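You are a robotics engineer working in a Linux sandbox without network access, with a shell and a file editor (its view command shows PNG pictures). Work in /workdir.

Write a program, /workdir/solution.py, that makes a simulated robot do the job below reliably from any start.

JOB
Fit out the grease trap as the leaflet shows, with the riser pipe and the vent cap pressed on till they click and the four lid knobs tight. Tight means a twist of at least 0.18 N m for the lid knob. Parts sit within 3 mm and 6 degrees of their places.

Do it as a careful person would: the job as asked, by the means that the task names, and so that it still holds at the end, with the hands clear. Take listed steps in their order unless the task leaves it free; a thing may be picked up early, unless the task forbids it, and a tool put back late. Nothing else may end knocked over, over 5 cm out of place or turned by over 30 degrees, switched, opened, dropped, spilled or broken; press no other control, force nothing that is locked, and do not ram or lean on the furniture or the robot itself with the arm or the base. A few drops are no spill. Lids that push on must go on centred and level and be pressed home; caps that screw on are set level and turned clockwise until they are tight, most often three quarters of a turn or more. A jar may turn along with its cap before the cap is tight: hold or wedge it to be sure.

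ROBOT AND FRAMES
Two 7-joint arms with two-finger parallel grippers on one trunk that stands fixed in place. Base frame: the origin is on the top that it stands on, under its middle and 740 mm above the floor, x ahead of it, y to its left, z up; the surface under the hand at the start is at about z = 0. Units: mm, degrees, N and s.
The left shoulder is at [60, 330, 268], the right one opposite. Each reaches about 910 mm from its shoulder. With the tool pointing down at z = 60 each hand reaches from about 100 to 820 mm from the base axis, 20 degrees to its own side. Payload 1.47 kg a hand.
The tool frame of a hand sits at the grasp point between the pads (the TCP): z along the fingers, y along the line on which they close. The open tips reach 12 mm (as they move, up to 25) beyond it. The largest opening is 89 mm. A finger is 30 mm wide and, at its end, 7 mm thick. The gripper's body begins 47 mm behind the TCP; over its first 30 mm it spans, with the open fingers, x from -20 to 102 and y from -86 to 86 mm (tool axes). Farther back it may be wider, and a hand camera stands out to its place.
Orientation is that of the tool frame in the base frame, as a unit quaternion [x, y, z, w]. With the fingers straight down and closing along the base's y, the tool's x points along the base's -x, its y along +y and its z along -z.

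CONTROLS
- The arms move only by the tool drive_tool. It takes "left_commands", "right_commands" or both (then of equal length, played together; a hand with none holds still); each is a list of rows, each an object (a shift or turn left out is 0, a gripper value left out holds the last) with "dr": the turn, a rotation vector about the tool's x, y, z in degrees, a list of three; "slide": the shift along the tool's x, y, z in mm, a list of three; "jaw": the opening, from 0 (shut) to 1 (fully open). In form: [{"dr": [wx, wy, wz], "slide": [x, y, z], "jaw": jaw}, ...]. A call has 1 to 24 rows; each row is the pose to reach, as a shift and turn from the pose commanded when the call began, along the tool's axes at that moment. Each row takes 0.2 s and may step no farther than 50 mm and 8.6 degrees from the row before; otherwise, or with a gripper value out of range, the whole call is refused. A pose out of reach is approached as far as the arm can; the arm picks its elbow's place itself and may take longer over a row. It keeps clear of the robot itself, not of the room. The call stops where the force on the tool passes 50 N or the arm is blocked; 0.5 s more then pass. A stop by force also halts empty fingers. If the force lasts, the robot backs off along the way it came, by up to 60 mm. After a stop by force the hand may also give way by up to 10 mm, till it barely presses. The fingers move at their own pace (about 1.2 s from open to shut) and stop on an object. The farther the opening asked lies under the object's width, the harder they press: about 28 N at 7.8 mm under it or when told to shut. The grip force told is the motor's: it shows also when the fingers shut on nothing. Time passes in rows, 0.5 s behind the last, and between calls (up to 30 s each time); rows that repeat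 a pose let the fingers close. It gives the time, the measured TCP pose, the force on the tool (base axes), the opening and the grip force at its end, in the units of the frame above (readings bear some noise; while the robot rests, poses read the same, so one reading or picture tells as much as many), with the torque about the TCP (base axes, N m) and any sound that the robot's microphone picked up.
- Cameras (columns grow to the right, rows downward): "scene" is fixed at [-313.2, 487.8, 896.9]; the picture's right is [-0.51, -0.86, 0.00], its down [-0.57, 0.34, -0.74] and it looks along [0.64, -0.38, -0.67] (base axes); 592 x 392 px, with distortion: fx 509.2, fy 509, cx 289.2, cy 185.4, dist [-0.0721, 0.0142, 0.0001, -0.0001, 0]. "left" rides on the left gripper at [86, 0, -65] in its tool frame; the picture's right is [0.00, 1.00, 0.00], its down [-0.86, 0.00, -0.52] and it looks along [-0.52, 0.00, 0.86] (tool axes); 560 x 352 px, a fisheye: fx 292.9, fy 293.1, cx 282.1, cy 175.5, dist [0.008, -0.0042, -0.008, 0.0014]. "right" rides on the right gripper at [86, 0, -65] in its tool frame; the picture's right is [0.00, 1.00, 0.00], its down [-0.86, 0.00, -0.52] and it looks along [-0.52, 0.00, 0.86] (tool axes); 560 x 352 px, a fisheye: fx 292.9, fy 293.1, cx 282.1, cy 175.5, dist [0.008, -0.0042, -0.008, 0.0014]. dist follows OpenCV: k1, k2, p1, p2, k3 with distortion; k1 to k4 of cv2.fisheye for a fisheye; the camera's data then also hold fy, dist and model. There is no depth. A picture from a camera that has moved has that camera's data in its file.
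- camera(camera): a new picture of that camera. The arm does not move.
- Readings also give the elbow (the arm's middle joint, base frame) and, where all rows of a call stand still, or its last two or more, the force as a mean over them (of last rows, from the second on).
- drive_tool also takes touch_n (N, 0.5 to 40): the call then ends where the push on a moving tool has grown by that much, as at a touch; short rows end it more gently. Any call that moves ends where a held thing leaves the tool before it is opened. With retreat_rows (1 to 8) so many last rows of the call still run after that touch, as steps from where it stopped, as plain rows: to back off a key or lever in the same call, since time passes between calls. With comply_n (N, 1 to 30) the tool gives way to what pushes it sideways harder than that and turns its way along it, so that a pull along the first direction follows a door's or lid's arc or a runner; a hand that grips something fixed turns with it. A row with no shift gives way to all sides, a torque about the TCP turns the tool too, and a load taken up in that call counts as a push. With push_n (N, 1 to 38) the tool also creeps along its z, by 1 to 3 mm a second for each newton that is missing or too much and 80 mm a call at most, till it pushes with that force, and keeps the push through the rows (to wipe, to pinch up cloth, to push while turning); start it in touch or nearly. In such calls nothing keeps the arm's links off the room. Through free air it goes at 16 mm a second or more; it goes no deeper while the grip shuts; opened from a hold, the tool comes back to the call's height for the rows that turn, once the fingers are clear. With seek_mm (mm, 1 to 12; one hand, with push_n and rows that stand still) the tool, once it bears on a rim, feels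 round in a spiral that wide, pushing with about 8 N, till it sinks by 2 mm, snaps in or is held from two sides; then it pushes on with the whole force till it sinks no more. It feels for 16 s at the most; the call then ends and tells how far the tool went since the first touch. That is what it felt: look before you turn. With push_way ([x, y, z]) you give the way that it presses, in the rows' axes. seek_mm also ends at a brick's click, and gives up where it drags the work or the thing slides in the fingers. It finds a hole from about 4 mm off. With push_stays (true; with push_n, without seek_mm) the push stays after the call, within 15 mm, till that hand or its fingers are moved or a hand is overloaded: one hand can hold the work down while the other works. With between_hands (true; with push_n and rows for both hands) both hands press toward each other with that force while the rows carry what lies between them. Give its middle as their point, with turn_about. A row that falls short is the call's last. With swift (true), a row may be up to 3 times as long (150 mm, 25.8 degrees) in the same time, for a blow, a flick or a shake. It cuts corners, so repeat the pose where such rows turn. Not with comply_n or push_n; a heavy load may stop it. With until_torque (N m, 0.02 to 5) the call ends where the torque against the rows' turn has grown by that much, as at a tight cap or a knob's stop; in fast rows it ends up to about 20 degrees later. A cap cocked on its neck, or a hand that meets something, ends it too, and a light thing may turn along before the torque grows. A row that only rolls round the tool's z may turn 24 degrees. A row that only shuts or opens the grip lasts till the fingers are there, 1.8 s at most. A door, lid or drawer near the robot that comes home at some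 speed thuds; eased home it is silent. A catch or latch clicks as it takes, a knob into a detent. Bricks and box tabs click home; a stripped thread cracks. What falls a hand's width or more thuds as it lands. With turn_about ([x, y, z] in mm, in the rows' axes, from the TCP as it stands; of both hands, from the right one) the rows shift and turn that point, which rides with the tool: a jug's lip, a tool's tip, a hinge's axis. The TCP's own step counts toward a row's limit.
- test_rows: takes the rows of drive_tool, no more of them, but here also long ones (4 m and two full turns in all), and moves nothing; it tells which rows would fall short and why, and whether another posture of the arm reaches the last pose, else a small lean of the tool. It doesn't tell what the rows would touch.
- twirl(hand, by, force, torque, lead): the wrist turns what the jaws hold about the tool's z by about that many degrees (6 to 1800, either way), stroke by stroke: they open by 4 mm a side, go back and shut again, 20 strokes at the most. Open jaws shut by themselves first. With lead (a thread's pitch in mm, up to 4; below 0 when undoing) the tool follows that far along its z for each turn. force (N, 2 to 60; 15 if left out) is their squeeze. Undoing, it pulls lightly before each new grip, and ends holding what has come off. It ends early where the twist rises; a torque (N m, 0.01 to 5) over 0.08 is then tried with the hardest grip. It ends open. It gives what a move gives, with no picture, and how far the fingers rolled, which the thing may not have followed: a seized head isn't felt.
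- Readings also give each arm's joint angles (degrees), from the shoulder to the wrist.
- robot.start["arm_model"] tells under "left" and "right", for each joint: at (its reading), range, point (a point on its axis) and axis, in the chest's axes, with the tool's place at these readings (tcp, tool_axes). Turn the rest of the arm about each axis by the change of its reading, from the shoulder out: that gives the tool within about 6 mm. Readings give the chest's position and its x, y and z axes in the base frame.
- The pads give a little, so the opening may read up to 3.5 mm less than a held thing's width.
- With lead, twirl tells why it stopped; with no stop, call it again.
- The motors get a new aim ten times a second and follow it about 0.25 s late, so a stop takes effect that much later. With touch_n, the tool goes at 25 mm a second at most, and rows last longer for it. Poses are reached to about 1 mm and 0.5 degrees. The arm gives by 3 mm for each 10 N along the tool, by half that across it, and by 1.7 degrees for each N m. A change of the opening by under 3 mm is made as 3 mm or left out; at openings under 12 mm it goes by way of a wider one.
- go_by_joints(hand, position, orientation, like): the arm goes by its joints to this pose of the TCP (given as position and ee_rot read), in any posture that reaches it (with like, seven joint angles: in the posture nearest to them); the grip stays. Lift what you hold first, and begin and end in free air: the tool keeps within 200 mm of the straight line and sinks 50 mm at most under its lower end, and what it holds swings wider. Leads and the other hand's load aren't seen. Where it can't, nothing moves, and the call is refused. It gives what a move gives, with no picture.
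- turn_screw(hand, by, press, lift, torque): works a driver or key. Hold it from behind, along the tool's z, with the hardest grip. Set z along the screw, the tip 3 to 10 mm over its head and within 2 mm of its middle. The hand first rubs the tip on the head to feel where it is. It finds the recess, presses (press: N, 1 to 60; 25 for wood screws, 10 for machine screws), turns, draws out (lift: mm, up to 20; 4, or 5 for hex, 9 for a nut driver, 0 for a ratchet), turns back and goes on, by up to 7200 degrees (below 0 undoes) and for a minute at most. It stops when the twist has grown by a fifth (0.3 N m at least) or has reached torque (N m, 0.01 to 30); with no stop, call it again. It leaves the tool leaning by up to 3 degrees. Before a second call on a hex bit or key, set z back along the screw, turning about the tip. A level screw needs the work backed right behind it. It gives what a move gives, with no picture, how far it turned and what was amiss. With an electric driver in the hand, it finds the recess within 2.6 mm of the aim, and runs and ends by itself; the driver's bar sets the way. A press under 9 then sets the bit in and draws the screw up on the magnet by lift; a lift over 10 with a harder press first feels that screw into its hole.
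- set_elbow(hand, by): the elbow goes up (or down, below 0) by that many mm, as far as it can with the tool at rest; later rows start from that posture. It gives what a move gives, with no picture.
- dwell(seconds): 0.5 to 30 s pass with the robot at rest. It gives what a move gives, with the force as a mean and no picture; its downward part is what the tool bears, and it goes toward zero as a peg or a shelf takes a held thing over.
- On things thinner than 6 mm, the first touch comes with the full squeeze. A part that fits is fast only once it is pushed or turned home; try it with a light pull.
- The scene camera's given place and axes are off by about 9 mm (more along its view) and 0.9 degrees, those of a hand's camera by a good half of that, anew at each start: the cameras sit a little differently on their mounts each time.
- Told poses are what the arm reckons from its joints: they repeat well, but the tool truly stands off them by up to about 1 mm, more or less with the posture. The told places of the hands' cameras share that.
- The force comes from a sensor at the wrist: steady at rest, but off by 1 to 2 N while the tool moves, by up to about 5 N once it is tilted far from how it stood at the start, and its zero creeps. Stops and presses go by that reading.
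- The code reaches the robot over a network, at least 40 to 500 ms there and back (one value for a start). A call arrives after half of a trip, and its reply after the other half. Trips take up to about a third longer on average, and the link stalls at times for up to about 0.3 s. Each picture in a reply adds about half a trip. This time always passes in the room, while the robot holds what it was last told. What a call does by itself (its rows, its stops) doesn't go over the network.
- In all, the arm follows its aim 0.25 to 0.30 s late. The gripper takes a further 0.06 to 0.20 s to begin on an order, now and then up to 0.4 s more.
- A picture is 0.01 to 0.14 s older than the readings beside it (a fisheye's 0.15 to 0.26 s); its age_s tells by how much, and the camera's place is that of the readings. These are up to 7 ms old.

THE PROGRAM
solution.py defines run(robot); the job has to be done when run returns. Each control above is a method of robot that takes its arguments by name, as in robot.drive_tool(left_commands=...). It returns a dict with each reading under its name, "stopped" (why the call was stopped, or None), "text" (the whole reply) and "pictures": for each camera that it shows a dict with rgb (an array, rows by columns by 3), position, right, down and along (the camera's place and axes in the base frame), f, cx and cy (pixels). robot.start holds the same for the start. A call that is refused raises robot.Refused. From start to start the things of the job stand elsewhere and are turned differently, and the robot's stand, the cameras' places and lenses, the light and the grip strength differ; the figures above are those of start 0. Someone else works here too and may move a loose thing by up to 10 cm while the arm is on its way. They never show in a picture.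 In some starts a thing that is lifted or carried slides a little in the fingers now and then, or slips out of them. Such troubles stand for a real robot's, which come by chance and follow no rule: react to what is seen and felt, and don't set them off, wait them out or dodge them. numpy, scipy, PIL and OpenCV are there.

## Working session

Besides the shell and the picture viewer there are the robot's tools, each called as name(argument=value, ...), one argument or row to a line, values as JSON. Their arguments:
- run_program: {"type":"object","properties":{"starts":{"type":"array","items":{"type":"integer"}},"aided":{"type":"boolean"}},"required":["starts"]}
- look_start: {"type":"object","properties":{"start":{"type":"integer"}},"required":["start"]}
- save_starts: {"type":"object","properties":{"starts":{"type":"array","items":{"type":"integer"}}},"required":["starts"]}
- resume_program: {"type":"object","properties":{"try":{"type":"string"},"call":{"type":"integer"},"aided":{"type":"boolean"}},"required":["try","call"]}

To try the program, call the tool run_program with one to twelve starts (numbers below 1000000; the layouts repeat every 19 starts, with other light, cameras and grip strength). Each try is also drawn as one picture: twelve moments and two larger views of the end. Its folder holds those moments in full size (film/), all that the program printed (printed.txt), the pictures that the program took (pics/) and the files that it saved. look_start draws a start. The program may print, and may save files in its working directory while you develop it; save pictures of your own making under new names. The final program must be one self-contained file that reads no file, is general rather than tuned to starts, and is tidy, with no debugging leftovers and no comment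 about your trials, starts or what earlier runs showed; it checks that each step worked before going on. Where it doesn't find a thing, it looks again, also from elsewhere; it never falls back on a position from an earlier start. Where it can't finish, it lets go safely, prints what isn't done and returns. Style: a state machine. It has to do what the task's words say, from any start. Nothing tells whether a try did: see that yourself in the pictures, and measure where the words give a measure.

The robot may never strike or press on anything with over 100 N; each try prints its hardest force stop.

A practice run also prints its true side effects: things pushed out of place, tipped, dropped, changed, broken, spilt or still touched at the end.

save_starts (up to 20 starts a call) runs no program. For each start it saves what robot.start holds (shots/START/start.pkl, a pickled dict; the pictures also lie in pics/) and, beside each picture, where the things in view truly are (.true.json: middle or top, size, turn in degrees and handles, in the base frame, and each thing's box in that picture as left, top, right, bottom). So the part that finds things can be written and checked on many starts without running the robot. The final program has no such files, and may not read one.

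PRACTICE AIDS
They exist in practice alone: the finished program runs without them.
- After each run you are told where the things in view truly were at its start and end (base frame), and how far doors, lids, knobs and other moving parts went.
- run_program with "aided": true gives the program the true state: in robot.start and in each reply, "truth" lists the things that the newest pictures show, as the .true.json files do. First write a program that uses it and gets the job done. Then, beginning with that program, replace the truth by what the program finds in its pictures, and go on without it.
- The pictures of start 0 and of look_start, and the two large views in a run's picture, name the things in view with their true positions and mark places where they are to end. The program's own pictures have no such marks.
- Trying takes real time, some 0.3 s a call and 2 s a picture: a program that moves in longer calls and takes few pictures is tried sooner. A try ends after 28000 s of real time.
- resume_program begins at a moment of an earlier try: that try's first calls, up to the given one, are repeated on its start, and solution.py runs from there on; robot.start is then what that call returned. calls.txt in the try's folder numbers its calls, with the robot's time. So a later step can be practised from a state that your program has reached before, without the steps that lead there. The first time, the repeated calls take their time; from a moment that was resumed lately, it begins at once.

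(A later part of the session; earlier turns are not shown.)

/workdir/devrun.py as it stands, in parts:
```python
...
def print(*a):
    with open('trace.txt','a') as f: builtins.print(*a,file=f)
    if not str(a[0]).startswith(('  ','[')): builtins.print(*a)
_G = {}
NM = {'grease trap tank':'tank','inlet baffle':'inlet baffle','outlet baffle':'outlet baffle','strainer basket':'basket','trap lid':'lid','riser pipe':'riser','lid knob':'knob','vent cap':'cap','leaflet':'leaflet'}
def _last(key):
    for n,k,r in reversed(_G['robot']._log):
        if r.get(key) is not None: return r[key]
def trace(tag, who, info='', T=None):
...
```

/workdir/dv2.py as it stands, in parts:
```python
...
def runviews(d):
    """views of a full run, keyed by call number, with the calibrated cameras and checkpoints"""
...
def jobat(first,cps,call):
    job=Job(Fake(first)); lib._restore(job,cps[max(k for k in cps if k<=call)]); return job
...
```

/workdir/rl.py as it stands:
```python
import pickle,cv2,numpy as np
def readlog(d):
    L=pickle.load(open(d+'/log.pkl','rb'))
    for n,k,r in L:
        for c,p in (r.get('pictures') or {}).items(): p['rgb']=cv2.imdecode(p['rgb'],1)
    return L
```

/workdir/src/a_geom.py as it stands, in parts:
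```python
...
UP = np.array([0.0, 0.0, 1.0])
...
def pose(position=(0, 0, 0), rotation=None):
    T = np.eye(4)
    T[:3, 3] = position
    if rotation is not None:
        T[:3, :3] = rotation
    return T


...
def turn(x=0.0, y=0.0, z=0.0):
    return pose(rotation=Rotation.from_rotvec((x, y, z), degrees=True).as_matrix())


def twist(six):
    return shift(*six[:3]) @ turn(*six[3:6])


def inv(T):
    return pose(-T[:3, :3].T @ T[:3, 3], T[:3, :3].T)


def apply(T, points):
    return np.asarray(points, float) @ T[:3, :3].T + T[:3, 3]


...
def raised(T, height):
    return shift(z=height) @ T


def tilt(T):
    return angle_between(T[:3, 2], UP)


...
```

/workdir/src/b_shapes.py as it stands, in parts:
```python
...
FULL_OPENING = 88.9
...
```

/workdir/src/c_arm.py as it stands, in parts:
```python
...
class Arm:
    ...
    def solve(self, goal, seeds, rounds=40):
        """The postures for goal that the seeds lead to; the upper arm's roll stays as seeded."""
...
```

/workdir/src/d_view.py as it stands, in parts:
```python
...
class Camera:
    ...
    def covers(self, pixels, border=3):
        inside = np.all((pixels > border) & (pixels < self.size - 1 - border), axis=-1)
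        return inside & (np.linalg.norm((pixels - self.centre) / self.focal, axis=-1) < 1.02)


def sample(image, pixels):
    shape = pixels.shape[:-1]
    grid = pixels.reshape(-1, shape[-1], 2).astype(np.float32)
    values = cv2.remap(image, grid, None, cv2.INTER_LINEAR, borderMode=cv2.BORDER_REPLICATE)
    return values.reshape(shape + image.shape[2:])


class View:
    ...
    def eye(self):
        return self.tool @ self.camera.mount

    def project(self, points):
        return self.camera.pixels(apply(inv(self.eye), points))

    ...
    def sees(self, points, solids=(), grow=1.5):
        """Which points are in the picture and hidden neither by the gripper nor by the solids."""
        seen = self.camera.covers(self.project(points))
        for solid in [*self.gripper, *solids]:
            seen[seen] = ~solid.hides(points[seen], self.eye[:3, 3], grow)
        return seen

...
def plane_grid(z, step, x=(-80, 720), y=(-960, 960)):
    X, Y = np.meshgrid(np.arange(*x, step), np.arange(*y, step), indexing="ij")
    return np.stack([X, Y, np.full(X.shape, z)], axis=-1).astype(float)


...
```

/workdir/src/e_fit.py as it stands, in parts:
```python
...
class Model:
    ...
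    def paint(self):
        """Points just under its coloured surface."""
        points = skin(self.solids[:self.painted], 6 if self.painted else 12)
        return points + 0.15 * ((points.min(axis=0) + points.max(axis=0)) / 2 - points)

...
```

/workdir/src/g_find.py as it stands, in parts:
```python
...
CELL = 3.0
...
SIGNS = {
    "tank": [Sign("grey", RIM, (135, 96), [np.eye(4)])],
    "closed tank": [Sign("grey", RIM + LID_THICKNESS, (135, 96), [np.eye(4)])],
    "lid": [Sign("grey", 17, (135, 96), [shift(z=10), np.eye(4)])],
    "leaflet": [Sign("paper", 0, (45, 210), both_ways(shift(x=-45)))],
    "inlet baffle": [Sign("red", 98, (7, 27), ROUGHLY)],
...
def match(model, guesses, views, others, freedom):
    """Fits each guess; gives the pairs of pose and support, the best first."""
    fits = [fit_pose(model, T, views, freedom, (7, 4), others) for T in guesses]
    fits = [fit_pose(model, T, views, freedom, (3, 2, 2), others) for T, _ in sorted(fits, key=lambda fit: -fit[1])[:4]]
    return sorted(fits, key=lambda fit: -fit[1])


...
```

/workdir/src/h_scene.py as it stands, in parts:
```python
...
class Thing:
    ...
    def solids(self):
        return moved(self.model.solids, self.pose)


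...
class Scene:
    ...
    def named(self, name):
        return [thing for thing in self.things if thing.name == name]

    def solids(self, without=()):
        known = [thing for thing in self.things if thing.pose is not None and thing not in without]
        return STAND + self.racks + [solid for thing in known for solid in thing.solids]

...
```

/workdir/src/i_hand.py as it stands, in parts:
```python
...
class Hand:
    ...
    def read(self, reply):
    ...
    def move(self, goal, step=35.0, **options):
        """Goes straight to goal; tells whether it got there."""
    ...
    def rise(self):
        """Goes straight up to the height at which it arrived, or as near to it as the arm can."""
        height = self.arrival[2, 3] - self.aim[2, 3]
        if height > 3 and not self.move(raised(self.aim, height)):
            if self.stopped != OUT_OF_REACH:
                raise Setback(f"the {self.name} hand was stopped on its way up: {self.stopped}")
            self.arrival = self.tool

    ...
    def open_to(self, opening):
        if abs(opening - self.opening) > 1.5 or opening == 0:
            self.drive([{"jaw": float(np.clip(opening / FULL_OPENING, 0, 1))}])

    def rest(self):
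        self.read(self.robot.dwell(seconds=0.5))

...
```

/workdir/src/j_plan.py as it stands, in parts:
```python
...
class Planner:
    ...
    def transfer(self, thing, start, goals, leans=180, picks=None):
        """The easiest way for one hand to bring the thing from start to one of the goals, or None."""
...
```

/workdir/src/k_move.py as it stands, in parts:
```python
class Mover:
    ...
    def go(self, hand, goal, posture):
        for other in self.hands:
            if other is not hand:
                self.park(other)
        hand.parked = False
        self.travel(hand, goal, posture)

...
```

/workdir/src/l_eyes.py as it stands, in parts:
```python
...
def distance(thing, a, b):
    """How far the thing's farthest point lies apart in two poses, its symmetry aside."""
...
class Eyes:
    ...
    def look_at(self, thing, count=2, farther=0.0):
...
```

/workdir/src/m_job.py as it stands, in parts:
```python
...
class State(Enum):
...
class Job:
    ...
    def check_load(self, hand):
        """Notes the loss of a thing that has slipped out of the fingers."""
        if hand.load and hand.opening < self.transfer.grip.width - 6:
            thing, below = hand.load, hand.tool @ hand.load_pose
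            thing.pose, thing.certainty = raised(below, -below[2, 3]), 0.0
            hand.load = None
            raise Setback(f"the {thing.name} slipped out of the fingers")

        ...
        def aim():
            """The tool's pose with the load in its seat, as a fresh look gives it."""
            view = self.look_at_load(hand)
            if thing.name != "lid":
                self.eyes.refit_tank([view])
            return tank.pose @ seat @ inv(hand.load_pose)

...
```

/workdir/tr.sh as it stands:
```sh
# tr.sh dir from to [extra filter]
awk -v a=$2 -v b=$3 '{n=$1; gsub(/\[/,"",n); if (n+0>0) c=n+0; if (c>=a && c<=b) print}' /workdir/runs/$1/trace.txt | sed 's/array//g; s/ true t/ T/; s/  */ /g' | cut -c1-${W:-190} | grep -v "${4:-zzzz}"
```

```bash
cd /workdir && cat dv2.py; cat > pics.py <<'EOF'
import sys,cv2,numpy as np,os
from rl import readlog
d=sys.argv[1]; L=[x for x in readlog('runs/'+d) if x[0]!='note']
base=int(open(f'runs/{d}/base.txt').read()) if os.path.exists(f'runs/{d}/base.txt') else 0
a,b=int(sys.argv[2]),int(sys.argv[3]); ims=[]
for i,(n,k,r) in enumerate(L):
    if a<=i+base<=b and n=='camera':
        im=list(r['pictures'].values())[0]['rgb'][...,::-1].copy(); cv2.putText(im,str(i+base),(5,20),0,0.6,(0,255,255),2); ims.append(im)
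ims=ims[:6]
if len(ims)%2: ims.append(0*ims[0])
cv2.imwrite('v.png',np.vstack([np.hstack(ims[i:i+2]) for i in range(0,len(ims),2)]))
EOF
python3 pics.py 023_start80 209 220
```

```text
from dv import *
import lib
def runviews(d):
    """views of a full run, keyed by call number, with the calibrated cameras and checkpoints"""
    L=readlog(d); first=pickle.load(open(d+'/first.pkl','rb')); cams={h:Camera(first['pictures'][h]) for h in HANDS}
    cps={k:pickle.loads(v) for k,v in pickle.load(open(d+'/cps.pkl','rb')).items()}
    for h,v in zip(HANDS,cps[max(cps)]['hands']): cams[h].mount,cams[h].gains=v['mount'],v['gains']
    V={}; i=int(open(d+'/base.txt').read()) if os.path.exists(d+'/base.txt') else 0; R={}
    for n,k,r in L:
        if n not in('start','note'): i+=1
        R[i]=(n,k,r)
        if 'left_position' in r: last=r
        if n=='camera' and k['camera'] in HANDS:
            h=k['camera']; v=View(cams[h],r['pictures'][h]['rgb'],tool_of(last,h),last[h+'_opening']); v.hand=h; v.truth=r.get('truth'); V[i]=v
    return V,cps,R,first
class Fake:
    Refused=ZeroDivisionError
    def __init__(s,start): s.start=start
def jobat(first,cps,call):
    job=Job(Fake(first)); lib._restore(job,cps[max(k for k in cps if k<=call)]); return job
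def lab(v,t,z=1):
    im=cv2.resize(v.rgb[...,::-1],None,fx=z,fy=z,interpolation=cv2.INTER_CUBIC); cv2.putText(im,str(t),(4,16),0,0.55,(0,255,255),2); return im
```

View /workdir/v.png

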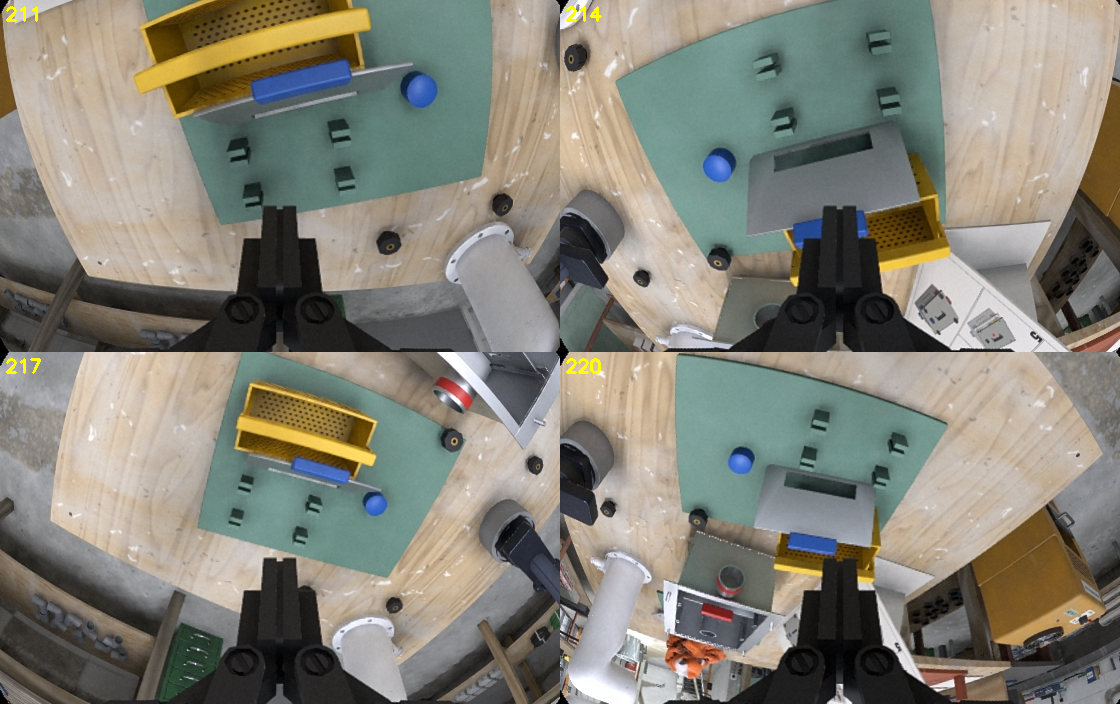

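```bash
cd /workdir && for s in 68 69 79; do grep -E "^\[.*INSERT" runs/023_start$s/trace.txt | head -6 | tr '\n' ';'; echo; done
cat > h2.py <<'EOF'
# deliberate drop: cfg drop=(share of the way, lowering in mm)
share,dz=_G['drop']; thing=job.thing; hand=job.transfer.hand; reach=job.transfer.place
tr=lambda:[(t['name'],t['centre'],t['yaw'],t['tilt']) for t in _last('truth') if NM.get(t['name'])==thing.name]
if share>=1: job.mover.go(hand,reach.above,reach.posture)
else:
    p=hand.aim[:3,3]+share*(reach.above[:3,3]-hand.aim[:3,3]); hand.move(pose(p,hand.aim[:3,:3])); hand.arrival=hand.aim
if dz: hand.move(raised(hand.aim,-dz),20)
hand.open_to(hand.opening+14); hand.open_to(0); hand.rest()
try: job.check_load(hand)
except Setback as e: print(e)
hand.rise(); hand.open_to(FULL_OPENING)
job.state=State.LOCATE; trace('state',job)
for far,n in ((0,3),(110,3)):
    job.eyes.look_at(thing,n,far); print('  truth',tr())
print('rest',tr())
EOF
echo "dict(resume=('023_start68',129),hook='h2.py',drop=(1,0))" > cfg.txt
```

```text
[123 t314 cpu127] INSERT riser;[173 t394 cpu131] INSERT inlet baffle;[207 t458 cpu135] INSERT outlet baffle;[241 t522 cpu140] INSERT basket;[284 t603 cpu148] INSERT lid;[320 t667 cpu154] INSERT knob;
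[98 t234 cpu77] INSERT riser;[149 t330 cpu81] INSERT inlet baffle;[183 t392 cpu86] INSERT outlet baffle;[217 t457 cpu90] INSERT basket;[259 t548 cpu98] INSERT lid;[301 t629 cpu109] INSERT knob;
[139 t334 cpu93] INSERT riser;[194 t426 cpu98] INSERT inlet baffle;[228 t491 cpu101] INSERT outlet baffle;[273 t576 cpu108] INSERT basket;[313 t653 cpu115] INSERT lid;[347 t724 cpu126] INSERT knob;
```

```bash
cd /workdir && echo "dict(resume=('023_start69',98),hook='h2.py',drop=(1,0))" > cfg.txt
```

```text
(no output)
```

resume_program(
  try="023_start69",
  call=98,
  aided=true,
)

```text
start 69: the program ran to its end; ended at 270 s after 23 calls; force stops 0; side effects: none; picture: runs/024_start69/film.png
truly, at the start (base frame, mm): grease trap tank middle [310.0, -92.0, 67.0], turned 179.0 degrees; inlet baffle middle [397.0, 345.0, 59.0], turned -78.0 degrees; outlet baffle middle [407.0, 296.0, 57.0], turned -78.0 degrees; strainer basket middle [431.0, 209.0, 59.0], turned -78.0 degrees; trap lid middle [332.0, -424.0, 38.0], turned -174.0 degrees; riser pipe middle [271.0, 298.0, 27.0], turned -49.0 degrees; lid knob middle [206.0, 309.0, 18.0], turned -70.0 degrees; lid knob middle [433.0, 76.0, 10.0], turned 161.0 degrees; lid knob middle [348.0, 72.0, 10.0], turned 2.0 degrees; lid knob middle [373.0, 445.0, 10.0], turned -100.0 degrees; vent cap middle [297.0, 247.0, 18.0], turned -78.0 degrees; trap parts board middle [356.0, 250.0, 17.0], turned -78.0 degrees; leaflet middle [603.0, -60.0, 133.0], turned -90.0 degrees; trap lid board middle [363.0, -419.0, 9.0], turned -90.0 degrees
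truly, at the end (base frame, mm): grease trap tank middle [310.0, -92.0, 67.0], turned 179.0 degrees; inlet baffle middle [397.0, 345.0, 59.0], turned -78.0 degrees; outlet baffle middle [407.0, 296.0, 57.0], turned -78.0 degrees; strainer basket middle [431.0, 209.0, 59.0], turned -78.0 degrees; trap lid middle [332.0, -424.0, 38.0], turned -174.0 degrees; riser pipe middle [220.0, -90.0, 81.0], turned 151.0 degrees; lid knob middle [206.0, 309.0, 18.0], turned -70.0 degrees; lid knob middle [433.0, 76.0, 10.0], turned 161.0 degrees; lid knob middle [348.0, 72.0, 10.0], turned 2.0 degrees; lid knob middle [373.0, 445.0, 10.0], turned -100.0 degrees; vent cap middle [297.0, 247.0, 18.0], turned -78.0 degrees; leaflet middle [603.0, -60.0, 133.0], turned -90.0 degrees; trap parts board middle [356.0, 250.0, 17.0], turned -78.0 degrees
truly, parts that move: tile snapper lever turns from 0 (shut) to 55 (open) degrees: -0 at the start, -0 to -0 on the way, -0 at the end
the riser slipped out of the fingers
rest [('riser pipe', [220.0, -90.0, 81.0], 151.0, 0)]
```

```bash
cd /workdir && echo "dict(resume=('023_start69',149),hook='h2.py',drop=(1,0))" > cfg.txt
```

```text
(no output)
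```

resume_program(
  try="023_start69",
  call=149,
  aided=true,
)

```text
start 69: the program ran to its end; ended at 368 s after 23 calls; force stops 0; side effects: none; picture: runs/025_start69/film.png
truly, at the start (base frame, mm): grease trap tank middle [310.0, -92.0, 67.0], turned 179.0 degrees; inlet baffle middle [397.0, 345.0, 59.0], turned -78.0 degrees; outlet baffle middle [407.0, 296.0, 57.0], turned -78.0 degrees; strainer basket middle [431.0, 209.0, 59.0], turned -78.0 degrees; trap lid middle [332.0, -424.0, 38.0], turned -174.0 degrees; riser pipe middle [271.0, 298.0, 27.0], turned -49.0 degrees; lid knob middle [206.0, 309.0, 18.0], turned -70.0 degrees; lid knob middle [433.0, 76.0, 10.0], turned 161.0 degrees; lid knob middle [348.0, 72.0, 10.0], turned 2.0 degrees; lid knob middle [373.0, 445.0, 10.0], turned -100.0 degrees; vent cap middle [297.0, 247.0, 18.0], turned -78.0 degrees; trap parts board middle [356.0, 250.0, 17.0], turned -78.0 degrees; leaflet middle [603.0, -60.0, 133.0], turned -90.0 degrees; trap lid board middle [363.0, -419.0, 9.0], turned -90.0 degrees
truly, at the end (base frame, mm): grease trap tank middle [310.0, -92.0, 67.0], turned 179.0 degrees; inlet baffle middle [359.0, -104.0, 15.0], turned -90.0 degrees; outlet baffle middle [407.0, 296.0, 57.0], turned -78.0 degrees; strainer basket middle [431.0, 209.0, 59.0], turned -78.0 degrees; trap lid middle [332.0, -424.0, 38.0], turned -174.0 degrees; riser pipe middle [220.0, -90.0, 80.0], turned 133.0 degrees; lid knob middle [206.0, 309.0, 18.0], turned -70.0 degrees; lid knob middle [348.0, 72.0, 10.0], turned 2.0 degrees; lid knob middle [373.0, 445.0, 10.0], turned -100.0 degrees; vent cap middle [297.0, 247.0, 18.0], turned -78.0 degrees; leaflet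 middle [603.0, -60.0, 133.0], turned -90.0 degrees; trap lid board middle [363.0, -419.0, 9.0], turned -90.0 degrees
the inlet baffle slipped out of the fingers
rest [('inlet baffle', [359.0, -104.0, 15.0], -90.0, 87)]
```

```bash
cd /workdir && echo "dict(resume=('023_start69',149),hook='h2.py',drop=(0.45,0))" > cfg.txt
```

```text
(no output)
```

resume_program(
  try="023_start69",
  call=149,
  aided=true,
)

```text
start 69: the program ran to its end; ended at 364 s after 23 calls; force stops 0; side effects: none; picture: runs/026_start69/film.png
truly, at the start (base frame, mm): grease trap tank middle [310.0, -92.0, 67.0], turned 179.0 degrees; inlet baffle middle [397.0, 345.0, 59.0], turned -78.0 degrees; outlet baffle middle [407.0, 296.0, 57.0], turned -78.0 degrees; strainer basket middle [431.0, 209.0, 59.0], turned -78.0 degrees; trap lid middle [332.0, -424.0, 38.0], turned -174.0 degrees; riser pipe middle [271.0, 298.0, 27.0], turned -49.0 degrees; lid knob middle [206.0, 309.0, 18.0], turned -70.0 degrees; lid knob middle [433.0, 76.0, 10.0], turned 161.0 degrees; lid knob middle [348.0, 72.0, 10.0], turned 2.0 degrees; lid knob middle [373.0, 445.0, 10.0], turned -100.0 degrees; vent cap middle [297.0, 247.0, 18.0], turned -78.0 degrees; trap parts board middle [356.0, 250.0, 17.0], turned -78.0 degrees; leaflet middle [603.0, -60.0, 133.0], turned -90.0 degrees; trap lid board middle [363.0, -419.0, 9.0], turned -90.0 degrees
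truly, at the end (base frame, mm): grease trap tank middle [310.0, -92.0, 67.0], turned 179.0 degrees; inlet baffle middle [365.0, 71.0, 20.0], turned 21.0 degrees; outlet baffle middle [407.0, 296.0, 57.0], turned -78.0 degrees; strainer basket middle [431.0, 209.0, 59.0], turned -78.0 degrees; trap lid middle [332.0, -424.0, 38.0], turned -174.0 degrees; riser pipe middle [220.0, -90.0, 80.0], turned 133.0 degrees; lid knob middle [206.0, 309.0, 18.0], turned -70.0 degrees; lid knob middle [417.0, 46.0, 13.0], turned 149.0 degrees; lid knob middle [340.0, 8.0, 13.0], turned -25.0 degrees; lid knob middle [373.0, 445.0, 10.0], turned -100.0 degrees; vent cap middle [297.0, 247.0, 18.0], turned -78.0 degrees; trap parts board middle [356.0, 250.0, 17.0], turned -78.0 degrees
the inlet baffle slipped out of the fingers
rest [('inlet baffle', [365.0, 71.0, 20.0], 21.0, 98)]
```

```bash
cd /workdir && echo "dict(resume=('023_start69',217),hook='h2.py',drop=(0.5,0))" > cfg.txt
```

```text
(no output)
```

resume_program(
  try="023_start69",
  call=217,
  aided=true,
)

```text
start 69: the program ran to its end; ended at 494 s after 23 calls; force stops 0; side effects: none; picture: runs/027_start69/film.png
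truly, at the start (base frame, mm): grease trap tank middle [310.0, -92.0, 67.0], turned 179.0 degrees; inlet baffle middle [397.0, 345.0, 59.0], turned -78.0 degrees; outlet baffle middle [407.0, 296.0, 57.0], turned -78.0 degrees; strainer basket middle [431.0, 209.0, 59.0], turned -78.0 degrees; trap lid middle [332.0, -424.0, 38.0], turned -174.0 degrees; riser pipe middle [271.0, 298.0, 27.0], turned -49.0 degrees; lid knob middle [206.0, 309.0, 18.0], turned -70.0 degrees; lid knob middle [433.0, 76.0, 10.0], turned 161.0 degrees; lid knob middle [348.0, 72.0, 10.0], turned 2.0 degrees; lid knob middle [373.0, 445.0, 10.0], turned -100.0 degrees; vent cap middle [297.0, 247.0, 18.0], turned -78.0 degrees; trap parts board middle [356.0, 250.0, 17.0], turned -78.0 degrees; leaflet middle [603.0, -60.0, 133.0], turned -90.0 degrees; trap lid board middle [363.0, -419.0, 9.0], turned -90.0 degrees
truly, at the end (base frame, mm): grease trap tank middle [310.0, -92.0, 67.0], turned 179.0 degrees; inlet baffle middle [355.0, -93.0, 62.0], turned -1.0 degrees; outlet baffle middle [260.0, -92.0, 60.0], turned -1.0 degrees; strainer basket middle [420.0, 26.0, 59.0], turned -91.0 degrees; trap lid middle [332.0, -424.0, 38.0], turned -174.0 degrees; riser pipe middle [220.0, -90.0, 80.0], turned 133.0 degrees; lid knob middle [206.0, 309.0, 18.0], turned -70.0 degrees; lid knob middle [439.0, 87.0, 10.0], turned 147.0 degrees; lid knob middle [350.0, 69.0, 12.0], turned -1.0 degrees; lid knob middle [373.0, 445.0, 10.0], turned -100.0 degrees; vent cap middle [297.0, 247.0, 18.0], turned -78.0 degrees; trap parts board middle [356.0, 250.0, 17.0], turned -78.0 degrees; leaflet middle [603.0, -60.0, 133.0], turned -90.0 degrees
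the basket slipped out of the fingers
rest [('strainer basket', [420.0, 26.0, 59.0], -91.0, 23)]
```

```bash
cd /workdir && cat > pics2.py <<'EOF'
import sys,cv2,numpy as np,os
from rl import readlog
ims=[]
for spec in sys.argv[1:]:
    d,idx=spec.split(':'); L=[list(r['pictures'].values())[0]['rgb'][...,::-1].copy() for n,k,r in readlog('runs/'+d) if n=='camera']
    for i in idx.split(','):
        im=L[int(i)].copy(); cv2.putText(im,d[:3]+':'+i,(5,20),0,0.6,(0,255,255),2); ims.append(im)
if len(ims)%2: ims.append(0*ims[0])
cv2.imwrite('v.png',np.vstack([np.hstack(ims[i:i+2]) for i in range(0,len(ims),2)]))
EOF
python3 pics2.py 025_start69:0,1 026_start69:0,1 027_start69:0,1
```

```text
(no output)
```

View /workdir/v.png

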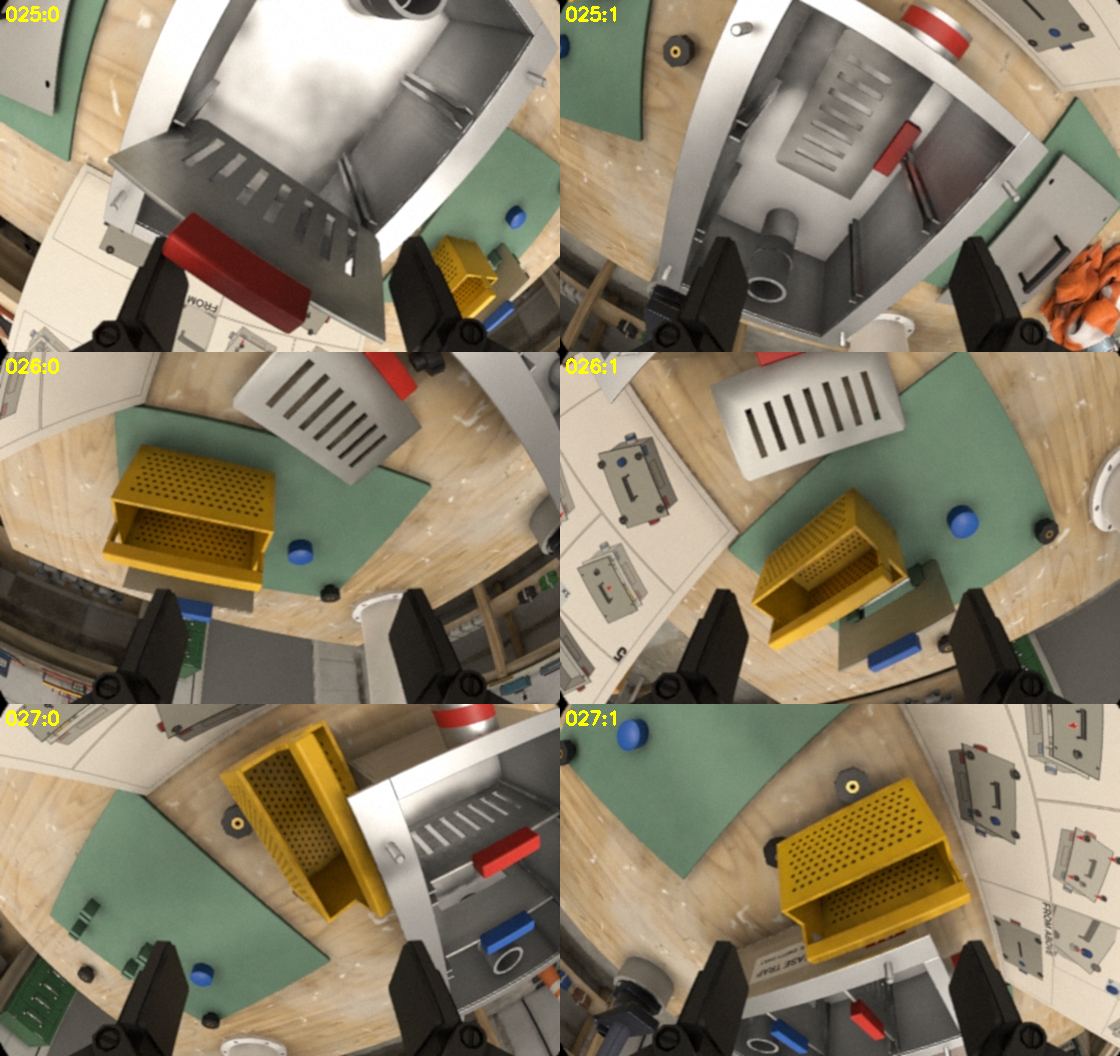

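```bash
cd /workdir && for s in 65 58; do grep -E " press |pushed|did not click" runs/023_start$s/trace.txt | sed 's/array//g; s/  */ /g' | cut -c1-120 | head -16; done; echo; grep -h -E " press (left|right) .*, 1, " runs/023_*/trace.txt | awk '{print $4}' | sort | uniq -c; W=150 bash tr.sh 023_start73 55 135 "way\|load\|gripped"; grep -h -c refused runs/023_*/trace.txt | tr '\n' ' '
```

```text
 203 pushed left 1.1 
 214 press touch left 1.2 
 215 press left (14, (1.0), 0, ([-2.6, 4.9, 14.3]), 25.2) 
 216 press left (24, (0.7), 0, ([-3.5, 6.3, 22.1]), 25.8) 
 217 press left (32, (1.0), 0, ([-5.9, 10. , 32.3]), 22.1) 
 218 press left (38, (0.9), 0, ([-7.4, 13. , 37.9]), 22.4) 
 219 press left (42, (0.8), 0, ([-7.5, 13.9, 39.7]), 22.8) 
 220 press left (46, (0.8), 0, ([-8.4, 14.8, 40.9]), 22.8) 
Setback in PRESS: the riser did not click
 229 press touch left 1.3 
 230 press left (14, (0.9), 0, ([-2.1, 4.3, 14. ]), 25.5) 
 231 press left (24, (-0.5), 0, ([-4.5, 6.8, 21.5]), 30.9) 
 232 press left (32, (-0.7), 1, ([-6.4, 11.6, 30. ]), 25.5) 
 646 press touch right 1.9 
 647 press right (14, (1.6), 0, ([-7. , -2.5, 15. ]), 0.0) 
 648 press right (24, (0.6), 1, ([-12.6, -4.2, 24.6]), 0.0) 
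 107 pushed left 1.8 
 117 press touch left 1.2 
 118 press left (14, (0.7), 0, ([-3.3, 1.9, 12.7]), 25.2) 
 119 press left (24, (0.5), 0, ([-7.8, 4.1, 23.3]), 18.5) 
 120 press left (32, (1.2), 0, ([-0.9, 0.3, 2.6]), 25.2) 
Setback in PRESS: the riser did not click
 128 press touch left 1.3 
 129 press left (14, (1.1), 0, ([-3.2, 3.7, 13. ]), 25.2) 
 130 press left (24, (-0.4), 1, ([-4.9, 6.1, 20.3]), 26.0) 
 541 press touch left 1.4 
 542 press left (14, (1.2), 0, ([-6.5, 3.5, 13.6]), 0.0) 
 543 press left (24, (-0.0), 1, ([-11.3, 7.2, 24.8]), 0.0) 

      2 (14,
     15 (24,
      4 (32,
 60 inspect riser [(0.34, 0.42), (0.07, 0.15), (0.04, 0.13), (0.25, 0.42)] at [216.9 277. 19.3] t90.0 err [-0.1 0. 0.3] T92
[60 t138 cpu55] PLAN riser
 plan right lean 45 w 37 cost 13.0 (6.5 2.1) op 56 48 spot [532. 300. -0.] tilt 0
[60 t138 cpu64] PICK riser
 61 refused right (([75., 34., 0., 80., 0., 66., 75.]), ([ 80., 10., 0., 119., -66., 25., 89.])) 
 63 refused right (([ 78., -10., -1., 95., -33., 46., 82.]), ([ 80., 10., 0., 119., -66., 25., 89.])) 
 65 refused right (([ 77., -10., 1., 95., -41., 40., 83.]), ([ 80., 10., 0., 119., -66., 25., 89.])) 
[65 t156 cpu65] RECOVER riser
[65 t156 cpu65] LOCATE riser
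 73 inspect riser [(0.38, 0.47), (0.07, 0.13), (0.03, 0.11), (0.28, 0.47)] at [217.1 277. 19.3] t90.0 err [0.1 0. 0.3] T92
[73 t177 cpu68] PLAN riser
 plan right lean -60 w 37 cost 13.9 (5.8 2.1) op 56 48 spot [532. 300. 0.] tilt 0
[73 t177 cpu81] PICK riser
 75 refused right (([ 73., -10., 2., 95., 0., 95., 75.]), ([ 80., 13., 0., 112., -30., 33., -125.])) 
 77 refused right (([ 73., -10., 2., 95., 0., 95., 74.]), ([ 80., 13., 0., 112., -30., 33., -125.])) 
 79 refused right (([ 80., -10., -2., 95., -0., 95., -74.]), ([ 80., 13., 0., 112., -30., 33., -125.])) 
[79 t199 cpu82] RECOVER riser
[79 t199 cpu82] LOCATE riser
 86 inspect riser [(0.37, 0.46), (0.06, 0.13), (0.03, 0.12), (0.27, 0.46)] at [216.7 277.1 19.3] t90.0 err [-0.3 0.1 0.3] T92
[86 t212 cpu85] PLAN riser
 plan right lean 90 w 52 cost 21.3 (6.9 2.4) op 71 63 spot [506. 300. 20.] tilt 89
[86 t212 cpu93] PICK riser
 91 refit riser (0.02, 0.0, 2.1) at [217. 278.9 19.3] t90.0 err [-70. -63.1 0.3] T92
Setback in PICK: the riser is no longer where it was
[91 t233 cpu93] RECOVER riser
[92 t234 cpu93] LOCATE riser
 100 inspect riser [(0.38, 0.52), (0.13, 0.28), (0.04, 0.12), (0.01, 0.04), (0.0, 0.04)] at [285.7 340.8 19.3] t90.0 err [-1.3 -1.2 0.3] T92
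 106 inspect riser [(0.41, 0.51), (0.07, 0.15), (0.3, 0.51)] at [286.3 341.6 19.3] t90.0 err [-0.7 -0.4 0.3] T92
[106 t265 cpu98] PLAN riser
 plan right lean 45 w 37 cost 10.4 (3.8 2.1) op 56 48 spot [532. 300. -0.] tilt 0
[106 t265 cpu104] PICK riser
 111 refit riser (0.46, 1.0, 1.3) at [286.6 340.7 19.3] t90.0 err [-0.4 -1.3 0.3] T92
[116 t293 cpu104] SET_DOWN riser
 117 refused right (([ 73., 24., 1., 102., -58., 24., 77.]), ([ 47., 43., 0., 69., 46., 42., 108.])) 
 119 refused right (([ 49., 5., -0., 70., -58., 24., 76.]), ([ 47., 43., 0., 69., 46., 42., 108.])) 
 121 refused right (([ 49., 5., -0., 70., -58., 24., 76.]), ([ 47., 43., 0., 69., 46., 42., 108.])) 
[121 t296 cpu104] RECOVER riser
 plan right lean 45 w 37 cost 11.1 (3.8 2.8) op 56 48 seat [ 285. -300. 60.] tilt 0
[121 t296 cpu105] INSERT riser
 125 refit tank (0.63, 1.0, 0.8) at [ 285.7 -210.3 67. ] t0.0 err [ 0.7 -0.3 0. ] T0 dyaw -0.3
 129 refit tank (0.64, 1.0, 4.5) at [ 283.7 -210.8 67. ] t0.0 err [-1.3 -0.8 0. ] T0 dyaw 0.6
 131 inserted right ((1.6), ([0.9, 0. , 0.7])) 
 132 pushed right 1.0 
0 0 3 1 0 0 0 3 9 2 3 0 
```

```bash
cd /workdir && python3 q1.py 023_start73 116 122 | cut -c1-400; python3 q1.py 023_start73 61 61 | cut -c1-400;  python3 q1.py 023_start58 119 121 | cut -c1-420; grep -h -B3 -A3 "out of reach" runs/023_start73/trace.txt | cut -c1-200; grep -h refused runs/023_start{62,65,72,75,79}/trace.txt | sed 's/array//g; s/  */ /g' | cut -c1-150
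```

```text
116 drive_tool right {'rows': (5, {'slide': [109.9, 0.0, -109.9], 'dr': [0.0, 0.0, 0.0]})} t 293.1 [271.4, 325.5, 216.8] [73.0, 24.0, 1.0, 102.0, -58.0, 24.0, 77.0] F [0.1, 0.3, -0.3] op 37.2 right joints allow a turn about the tool's z of: [160.0, -80.0] | head pan, tilt: [-25.3, 65.7]
117 go_by_joints right {'to': [532.0, 288.0, 232.0]} REFUSED it found no way there; nothing moved
118 go_by_joints right {'to': [498.0, 138.0, 770.0]} t 295.1 [498.6, 137.8, 770.5] [49.0, 5.0, -0.0, 70.0, -58.0, 24.0, 76.0] F [1.1, 0.9, -0.7] op 37.2 head pan, tilt: [-25.3, 65.7]
119 go_by_joints right {'to': [532.0, 288.0, 232.0]} REFUSED it found no way there; nothing moved
120 go_by_joints right {'to': [498.0, 137.0, 770.0]} t 296.5 [498.5, 137.4, 770.3] [49.0, 5.0, -0.0, 70.0, -58.0, 24.0, 76.0] F [0.9, 1.0, -0.7] op 37.2 head pan, tilt: [-25.3, 65.7]
121 go_by_joints right {'to': [532.0, 288.0, 232.0]} REFUSED it found no way there; nothing moved
122 go_by_joints right {'to': [504.0, -34.0, 450.0]} t 299.1 [503.4, -33.8, 450.5] [46.0, -11.0, 1.0, 108.0, -44.0, 59.0, 19.0] F [0.5, 1.1, -0.5] op 37.2 head pan, tilt: [-25.3, 65.7]
[(149, 'snap'), (595, 'snap')]
61 go_by_joints right {'to': [202.0, 262.0, 217.0]} REFUSED it found no way there; nothing moved
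[(149, 'snap'), (595, 'snap')]
119 drive_tool left {'push_n': 24, 'rows': (6, {})} t 275.3 [335.5, 148.8, 131.6] [34.0, -18.0, -0.0, 153.0, 0.0, 46.0, 123.0] F [-7.8, 4.1, 23.3] op 18.5 left joints allow a turn about the tool's z of: [340.0, -60.0]
120 drive_tool left {'push_n': 32, 'rows': (6, {})} t 276.4 [336.3, 148.8, 132.3] [33.0, -19.0, 0.0, 153.0, 0.0, 46.0, 123.0] F [-0.9, 0.3, 2.6] op 25.2 left joints allow a turn about the tool's z of: [350.0, -60.0] | stopped in row 2 (left hand): the held thing left the tool; the commanded pose is now the measured one
121 drive_tool left {'rows': (6, {'slide': [0.1, -0.2, -25.0], 'dr': [0.0, 0.0, 0.0]})} t 278.5 [336.6, 148.5, 157.0] [33.0, -22.0, 0.0, 151.0, 0.0, 51.0, 123.0] F [0.2, -0.2, -0.3] op 25.2 left joints allow a turn about the tool's z of: [350.0, -100.0]
[(130, 'snap'), (543, 'snap')]
[314 t665 cpu129] PLAN knob
   plan right lean 30 w 27 cost 9.8 (3.3 3.5) op 46 38 seat [ 371. -110.  125.] tilt 0
[314 t665 cpu138] PICK knob
Setback in PICK: the right hand was stopped on its way down: the pose is out of reach
[318 t685 cpu138] RECOVER knob
[319 t687 cpu138] LOCATE knob
   327 inspect knob [(0.4, 0.77), (0.07, 0.22), (0.38, 0.76)] at [ 94.5 236.1  10. ] t0.0 err [-0.5  0.1  0. ] true t0
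 511 refused left (([72., 40., 10., 64., -8., 76., 70.]), ([ 76., 35., 0., 73., 0., 72., -44.])) 
 513 refused left (([ 73., 5., 5., 70., -0., 105., -15.]), ([ 76., 35., 0., 73., 0., 72., -44.])) 
 515 refused left (([ 57., 5., -5., 70., 0., 105., -29.]), ([ 76., 35., 0., 73., 0., 72., -44.])) 
 151 refused left (([ 3., 61., -0., 29., 2., 120., 4.]), ([ -9., 48., 0., 60., 46., 111., -128.])) 
 275 refused left (([-154., -78., -30., 153., -30., 102., 73.]), ([-98., -95., -30., 152., -34., 118., 7.])) 
 277 refused left (([-138., -36., -31., 130., -32., 106., 57.]), ([-98., -95., -30., 152., -34., 118., 7.])) 
 279 refused left (([-102., -35., -31., 130., -32., 110., 45.]), ([-98., -95., -30., 152., -34., 118., 7.])) 
 72 refused right (([ 32., 5., 10., 70., -1., 105., -14.]), ([ 45., 48., 0., 62., 38., 35., 125.])) 
 74 refused right (([ 35., 5., 10., 70., -1., 105., 56.]), ([ 45., 48., 0., 62., 38., 35., 125.])) 
 256 refused right (([ 72., 5., 6., 70., -0., 105., 2.]), ([ 77., 38., 0., 70., 0., 72., -43.])) 
 258 refused right (([ 71., 5., 6., 70., -1., 105., -9.]), ([ 77., 38., 0., 70., 0., 72., -43.])) 
 260 refused right (([ 56., 5., -4., 70., 0., 105., -18.]), ([ 77., 38., 0., 70., 0., 72., -43.])) 
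```

```bash
cd /workdir && cat >> src/g_find.py <<'EOF'


# ---------------------------------------------------------------------------
# Finding a thing that has fallen and may lie any way
# ---------------------------------------------------------------------------

def colour_clouds(colour, views, others, region, count):
    """Clouds of points over the region that have the colour in the views that see them, the largest first."""
    grid = plane_grid(0, CELL)[::2, ::2] + np.arange(3, 200, 2 * CELL)[:, None, None, None] * UP
    inside = np.broadcast_to(region[::2, ::2], grid.shape[:3]).copy()
    points, shares = grid[inside], []
    for view in views:
        pixels = view.project(points)
        column, row = np.clip(pixels, 0, view.camera.size - 1).round().astype(int).T
        shares.append(view.camera.covers(pixels) & (cv2.blur(view.share(colour), (3, 3))[row, column] > 0.4))
    kept = np.sum(shares, axis=0) > 1
    seen = np.array([view.sees(points[kept], others) for view in views])
    votes = (np.array(shares)[:, kept] & seen).sum(axis=0)
    apart = np.min([solid.distance(points[kept]) for solid in others], axis=0) > 2
    kept[kept] = apart & (votes > 1) & (votes > 0.75 * seen.sum(axis=0))
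    inside[inside] = kept
    labels, _ = ndimage.label(inside, np.ones((3, 3, 3)))
    sizes = np.bincount(labels[inside], minlength=1)
    return [grid[labels == label] for label in np.argsort(-sizes)[:count] if sizes[label] > 5]


def into_colour(model, T, views, gaps, others):
    """Moves the model from T until its painted part falls on its colour; gaps tell how far each pixel is from that."""
    points = model.paint[::1 + len(model.paint) // 120]
    for _ in range(6):
        frame = pose(apply(T, points).mean(axis=0))
        trials = np.array([apply(frame @ twist(six) @ inv(frame) @ T, points) for six in np.vstack([np.zeros(6), np.eye(6)])])
        misses = np.hstack([sample(gap, view.project(trials)) * view.sees(trials[0], others) for view, gap in zip(views, gaps)])
        J = (misses[1:] - misses[0]).T
        T = frame @ twist(-np.linalg.solve(J.T @ J + 3 * np.eye(6), J.T @ misses[0])) @ inv(frame) @ T
    return T


def tumbled_poses(model, cloud, views, others):
    """Poses in which the model would fill a cloud of its colour."""
    sign, centre = SIGNS[model.name][0], cloud.mean(axis=0)
    if model.barrels:
        attitudes = [pose(rotation=T[:3, :3]) for sign in SIGNS[model.name] for T in sign.attitudes]
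    else:
        length = np.linalg.svd(cloud - centre, full_matrices=False)[2][0]
        along = pose(rotation=Rotation.align_vectors([length], [(0, 1, 0)])[0].as_matrix())
        attitudes = [along @ turn(y=roll) for roll in range(0, 360, 10)]
    gaps = [ndimage.distance_transform_edt(view.share(sign.colour) < 0.4).clip(0, 40).astype(np.float32) for view in views]
    middle = (model.paint.min(axis=0) + model.paint.max(axis=0)) / 2
    poses = [into_colour(model, pose(centre) @ T @ pose(-middle), views, gaps, others) for T in attitudes]
    return [T for T in poses if apply(T, model.skin)[:, 2].min() > -15]
EOF
cat mklib.sh; bash mklib.sh; cat > t30.py <<'EOF'
from dv2 import *
import time,sys
cases=[('023_start80',208,[211,214],'outlet baffle'),('023_start80',208,[217,220,223],'outlet baffle')]
for d,name in (('025_start69','inlet baffle'),('026_start69','inlet baffle'),('027_start69','basket')):
    cases+=[(d,9999,slice(0,3),name),(d,9999,slice(3,6),name)]
ims=[]
for d,call,idx,name in cases:
    V,cps,R,first=runviews('runs/'+d); job=jobat(first,cps,call); sc=job.scene; thing=sc.named(name)[0]
    views=[V[i] for i in idx] if isinstance(idx,list) else [V[k] for k in sorted(V)][idx]
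    tr=[t for t in views[-1].truth if lib.NM.get(t['name'])==name]
    others=sc.solids([thing]); t0=time.time()
    near=np.linalg.norm(plane_grid(0,CELL)[...,:2]-thing.centre[:2],axis=-1)<250
    clouds=colour_clouds(SIGNS[name][0].colour,views,others,sc.table&near,2); t1=time.time()
    print(d,name,'true',[(t['centre'],t['yaw'],t['tilt']) for t in tr],'clouds',[(len(c),c.mean(0).round()) for c in clouds])
    for c in clouds[:1]:
        G=tumbled_poses(thing.model,c,views,others); t2=time.time()
        if not G: continue
        fits=match(thing.model,G,views,others,np.array([20,20,20,15,15,20]))
        print('   ',len(G),[(round(s,2),apply(T,thing.model.middle).round(),round(tilt(T))) for T,s in fits[:3]],'t %.1f %.1f %.1f'%(t1-t0,t2-t1,time.time()-t2))
EOF
python3 t30.py 2>&1 | sed 's/array//g; s/  */ /g'
```

```text
cd /workdir; cat src/[a-y]_*.py devlog.py devrun.py > lib.$$.tmp && mv lib.$$.tmp lib.py
023_start80 outlet baffle true [([348.0, 94.0, 52.0], -75.0, 27)] clouds [(43, ([249., 96., 35.]))]
023_start80 outlet baffle true [([348.0, 94.0, 52.0], -75.0, 27)] clouds [(123, ([356., 73., 84.])), (26, ([246., 96., 32.]))]
 36 [(0.5, ([348., 94., 53.]), 27), (0.5, ([348., 94., 53.]), 27), (0.46, ([349., 88., 49.]), 18)] t 0.1 1.7 1.3
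025_start69 inlet baffle true [([359.0, -104.0, 15.0], -90.0, 87)] clouds [(9, ([455., -95., 111.]))]
 29 [(0.19, ([411., -94., 83.]), 92), (0.19, ([445., -84., 123.]), 161), (0.15, ([ 423., -110., 46.]), 50)] t 0.1 1.4 0.8
025_start69 inlet baffle true [([359.0, -104.0, 15.0], -90.0, 87)] clouds [(81, ([ 359., -146., 26.])), (6, ([454., -98., 109.]))]
 22 [(0.62, ([ 358., -103., 11.]), 83), (0.61, ([ 358., -103., 11.]), 84), (0.58, ([ 358., -103., 15.]), 87)] t 0.1 1.7 0.8
026_start69 inlet baffle true [([365.0, 71.0, 20.0], 21.0, 98)] clouds [(80, ([353., 32., 18.]))]
 19 [(0.48, ([366., 72., 20.]), 97), (0.39, ([346., -11., 15.]), 90), (0.37, ([346., -11., 18.]), 95)] t 0.1 1.5 0.7
026_start69 inlet baffle true [([365.0, 71.0, 20.0], 21.0, 98)] clouds [(132, ([356., 30., 19.]))]
 20 [(0.54, ([365., 72., 20.]), 98), (0.54, ([365., 72., 20.]), 99), (0.54, ([365., 72., 20.]), 99)] t 0.1 1.6 0.8
027_start69 basket true [([420.0, 26.0, 59.0], -91.0, 23)] clouds [(4516, ([421., 30., 52.]))]
 29 [(0.42, ([421., 19., 42.]), 106), (0.4, ([420., 34., 45.]), 155), (0.33, ([423., 22., 32.]), 106)] t 0.3 1.5 1.2
027_start69 basket true [([420.0, 26.0, 59.0], -91.0, 23)] clouds [(5280, ([419., 28., 56.]))]
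 13 [(0.36, ([414., 18., 45.]), 105), (0.32, ([419., 32., 51.]), 121), (0.32, ([415., 30., 39.]), 94)] t 0.3 1.5 0.6
```

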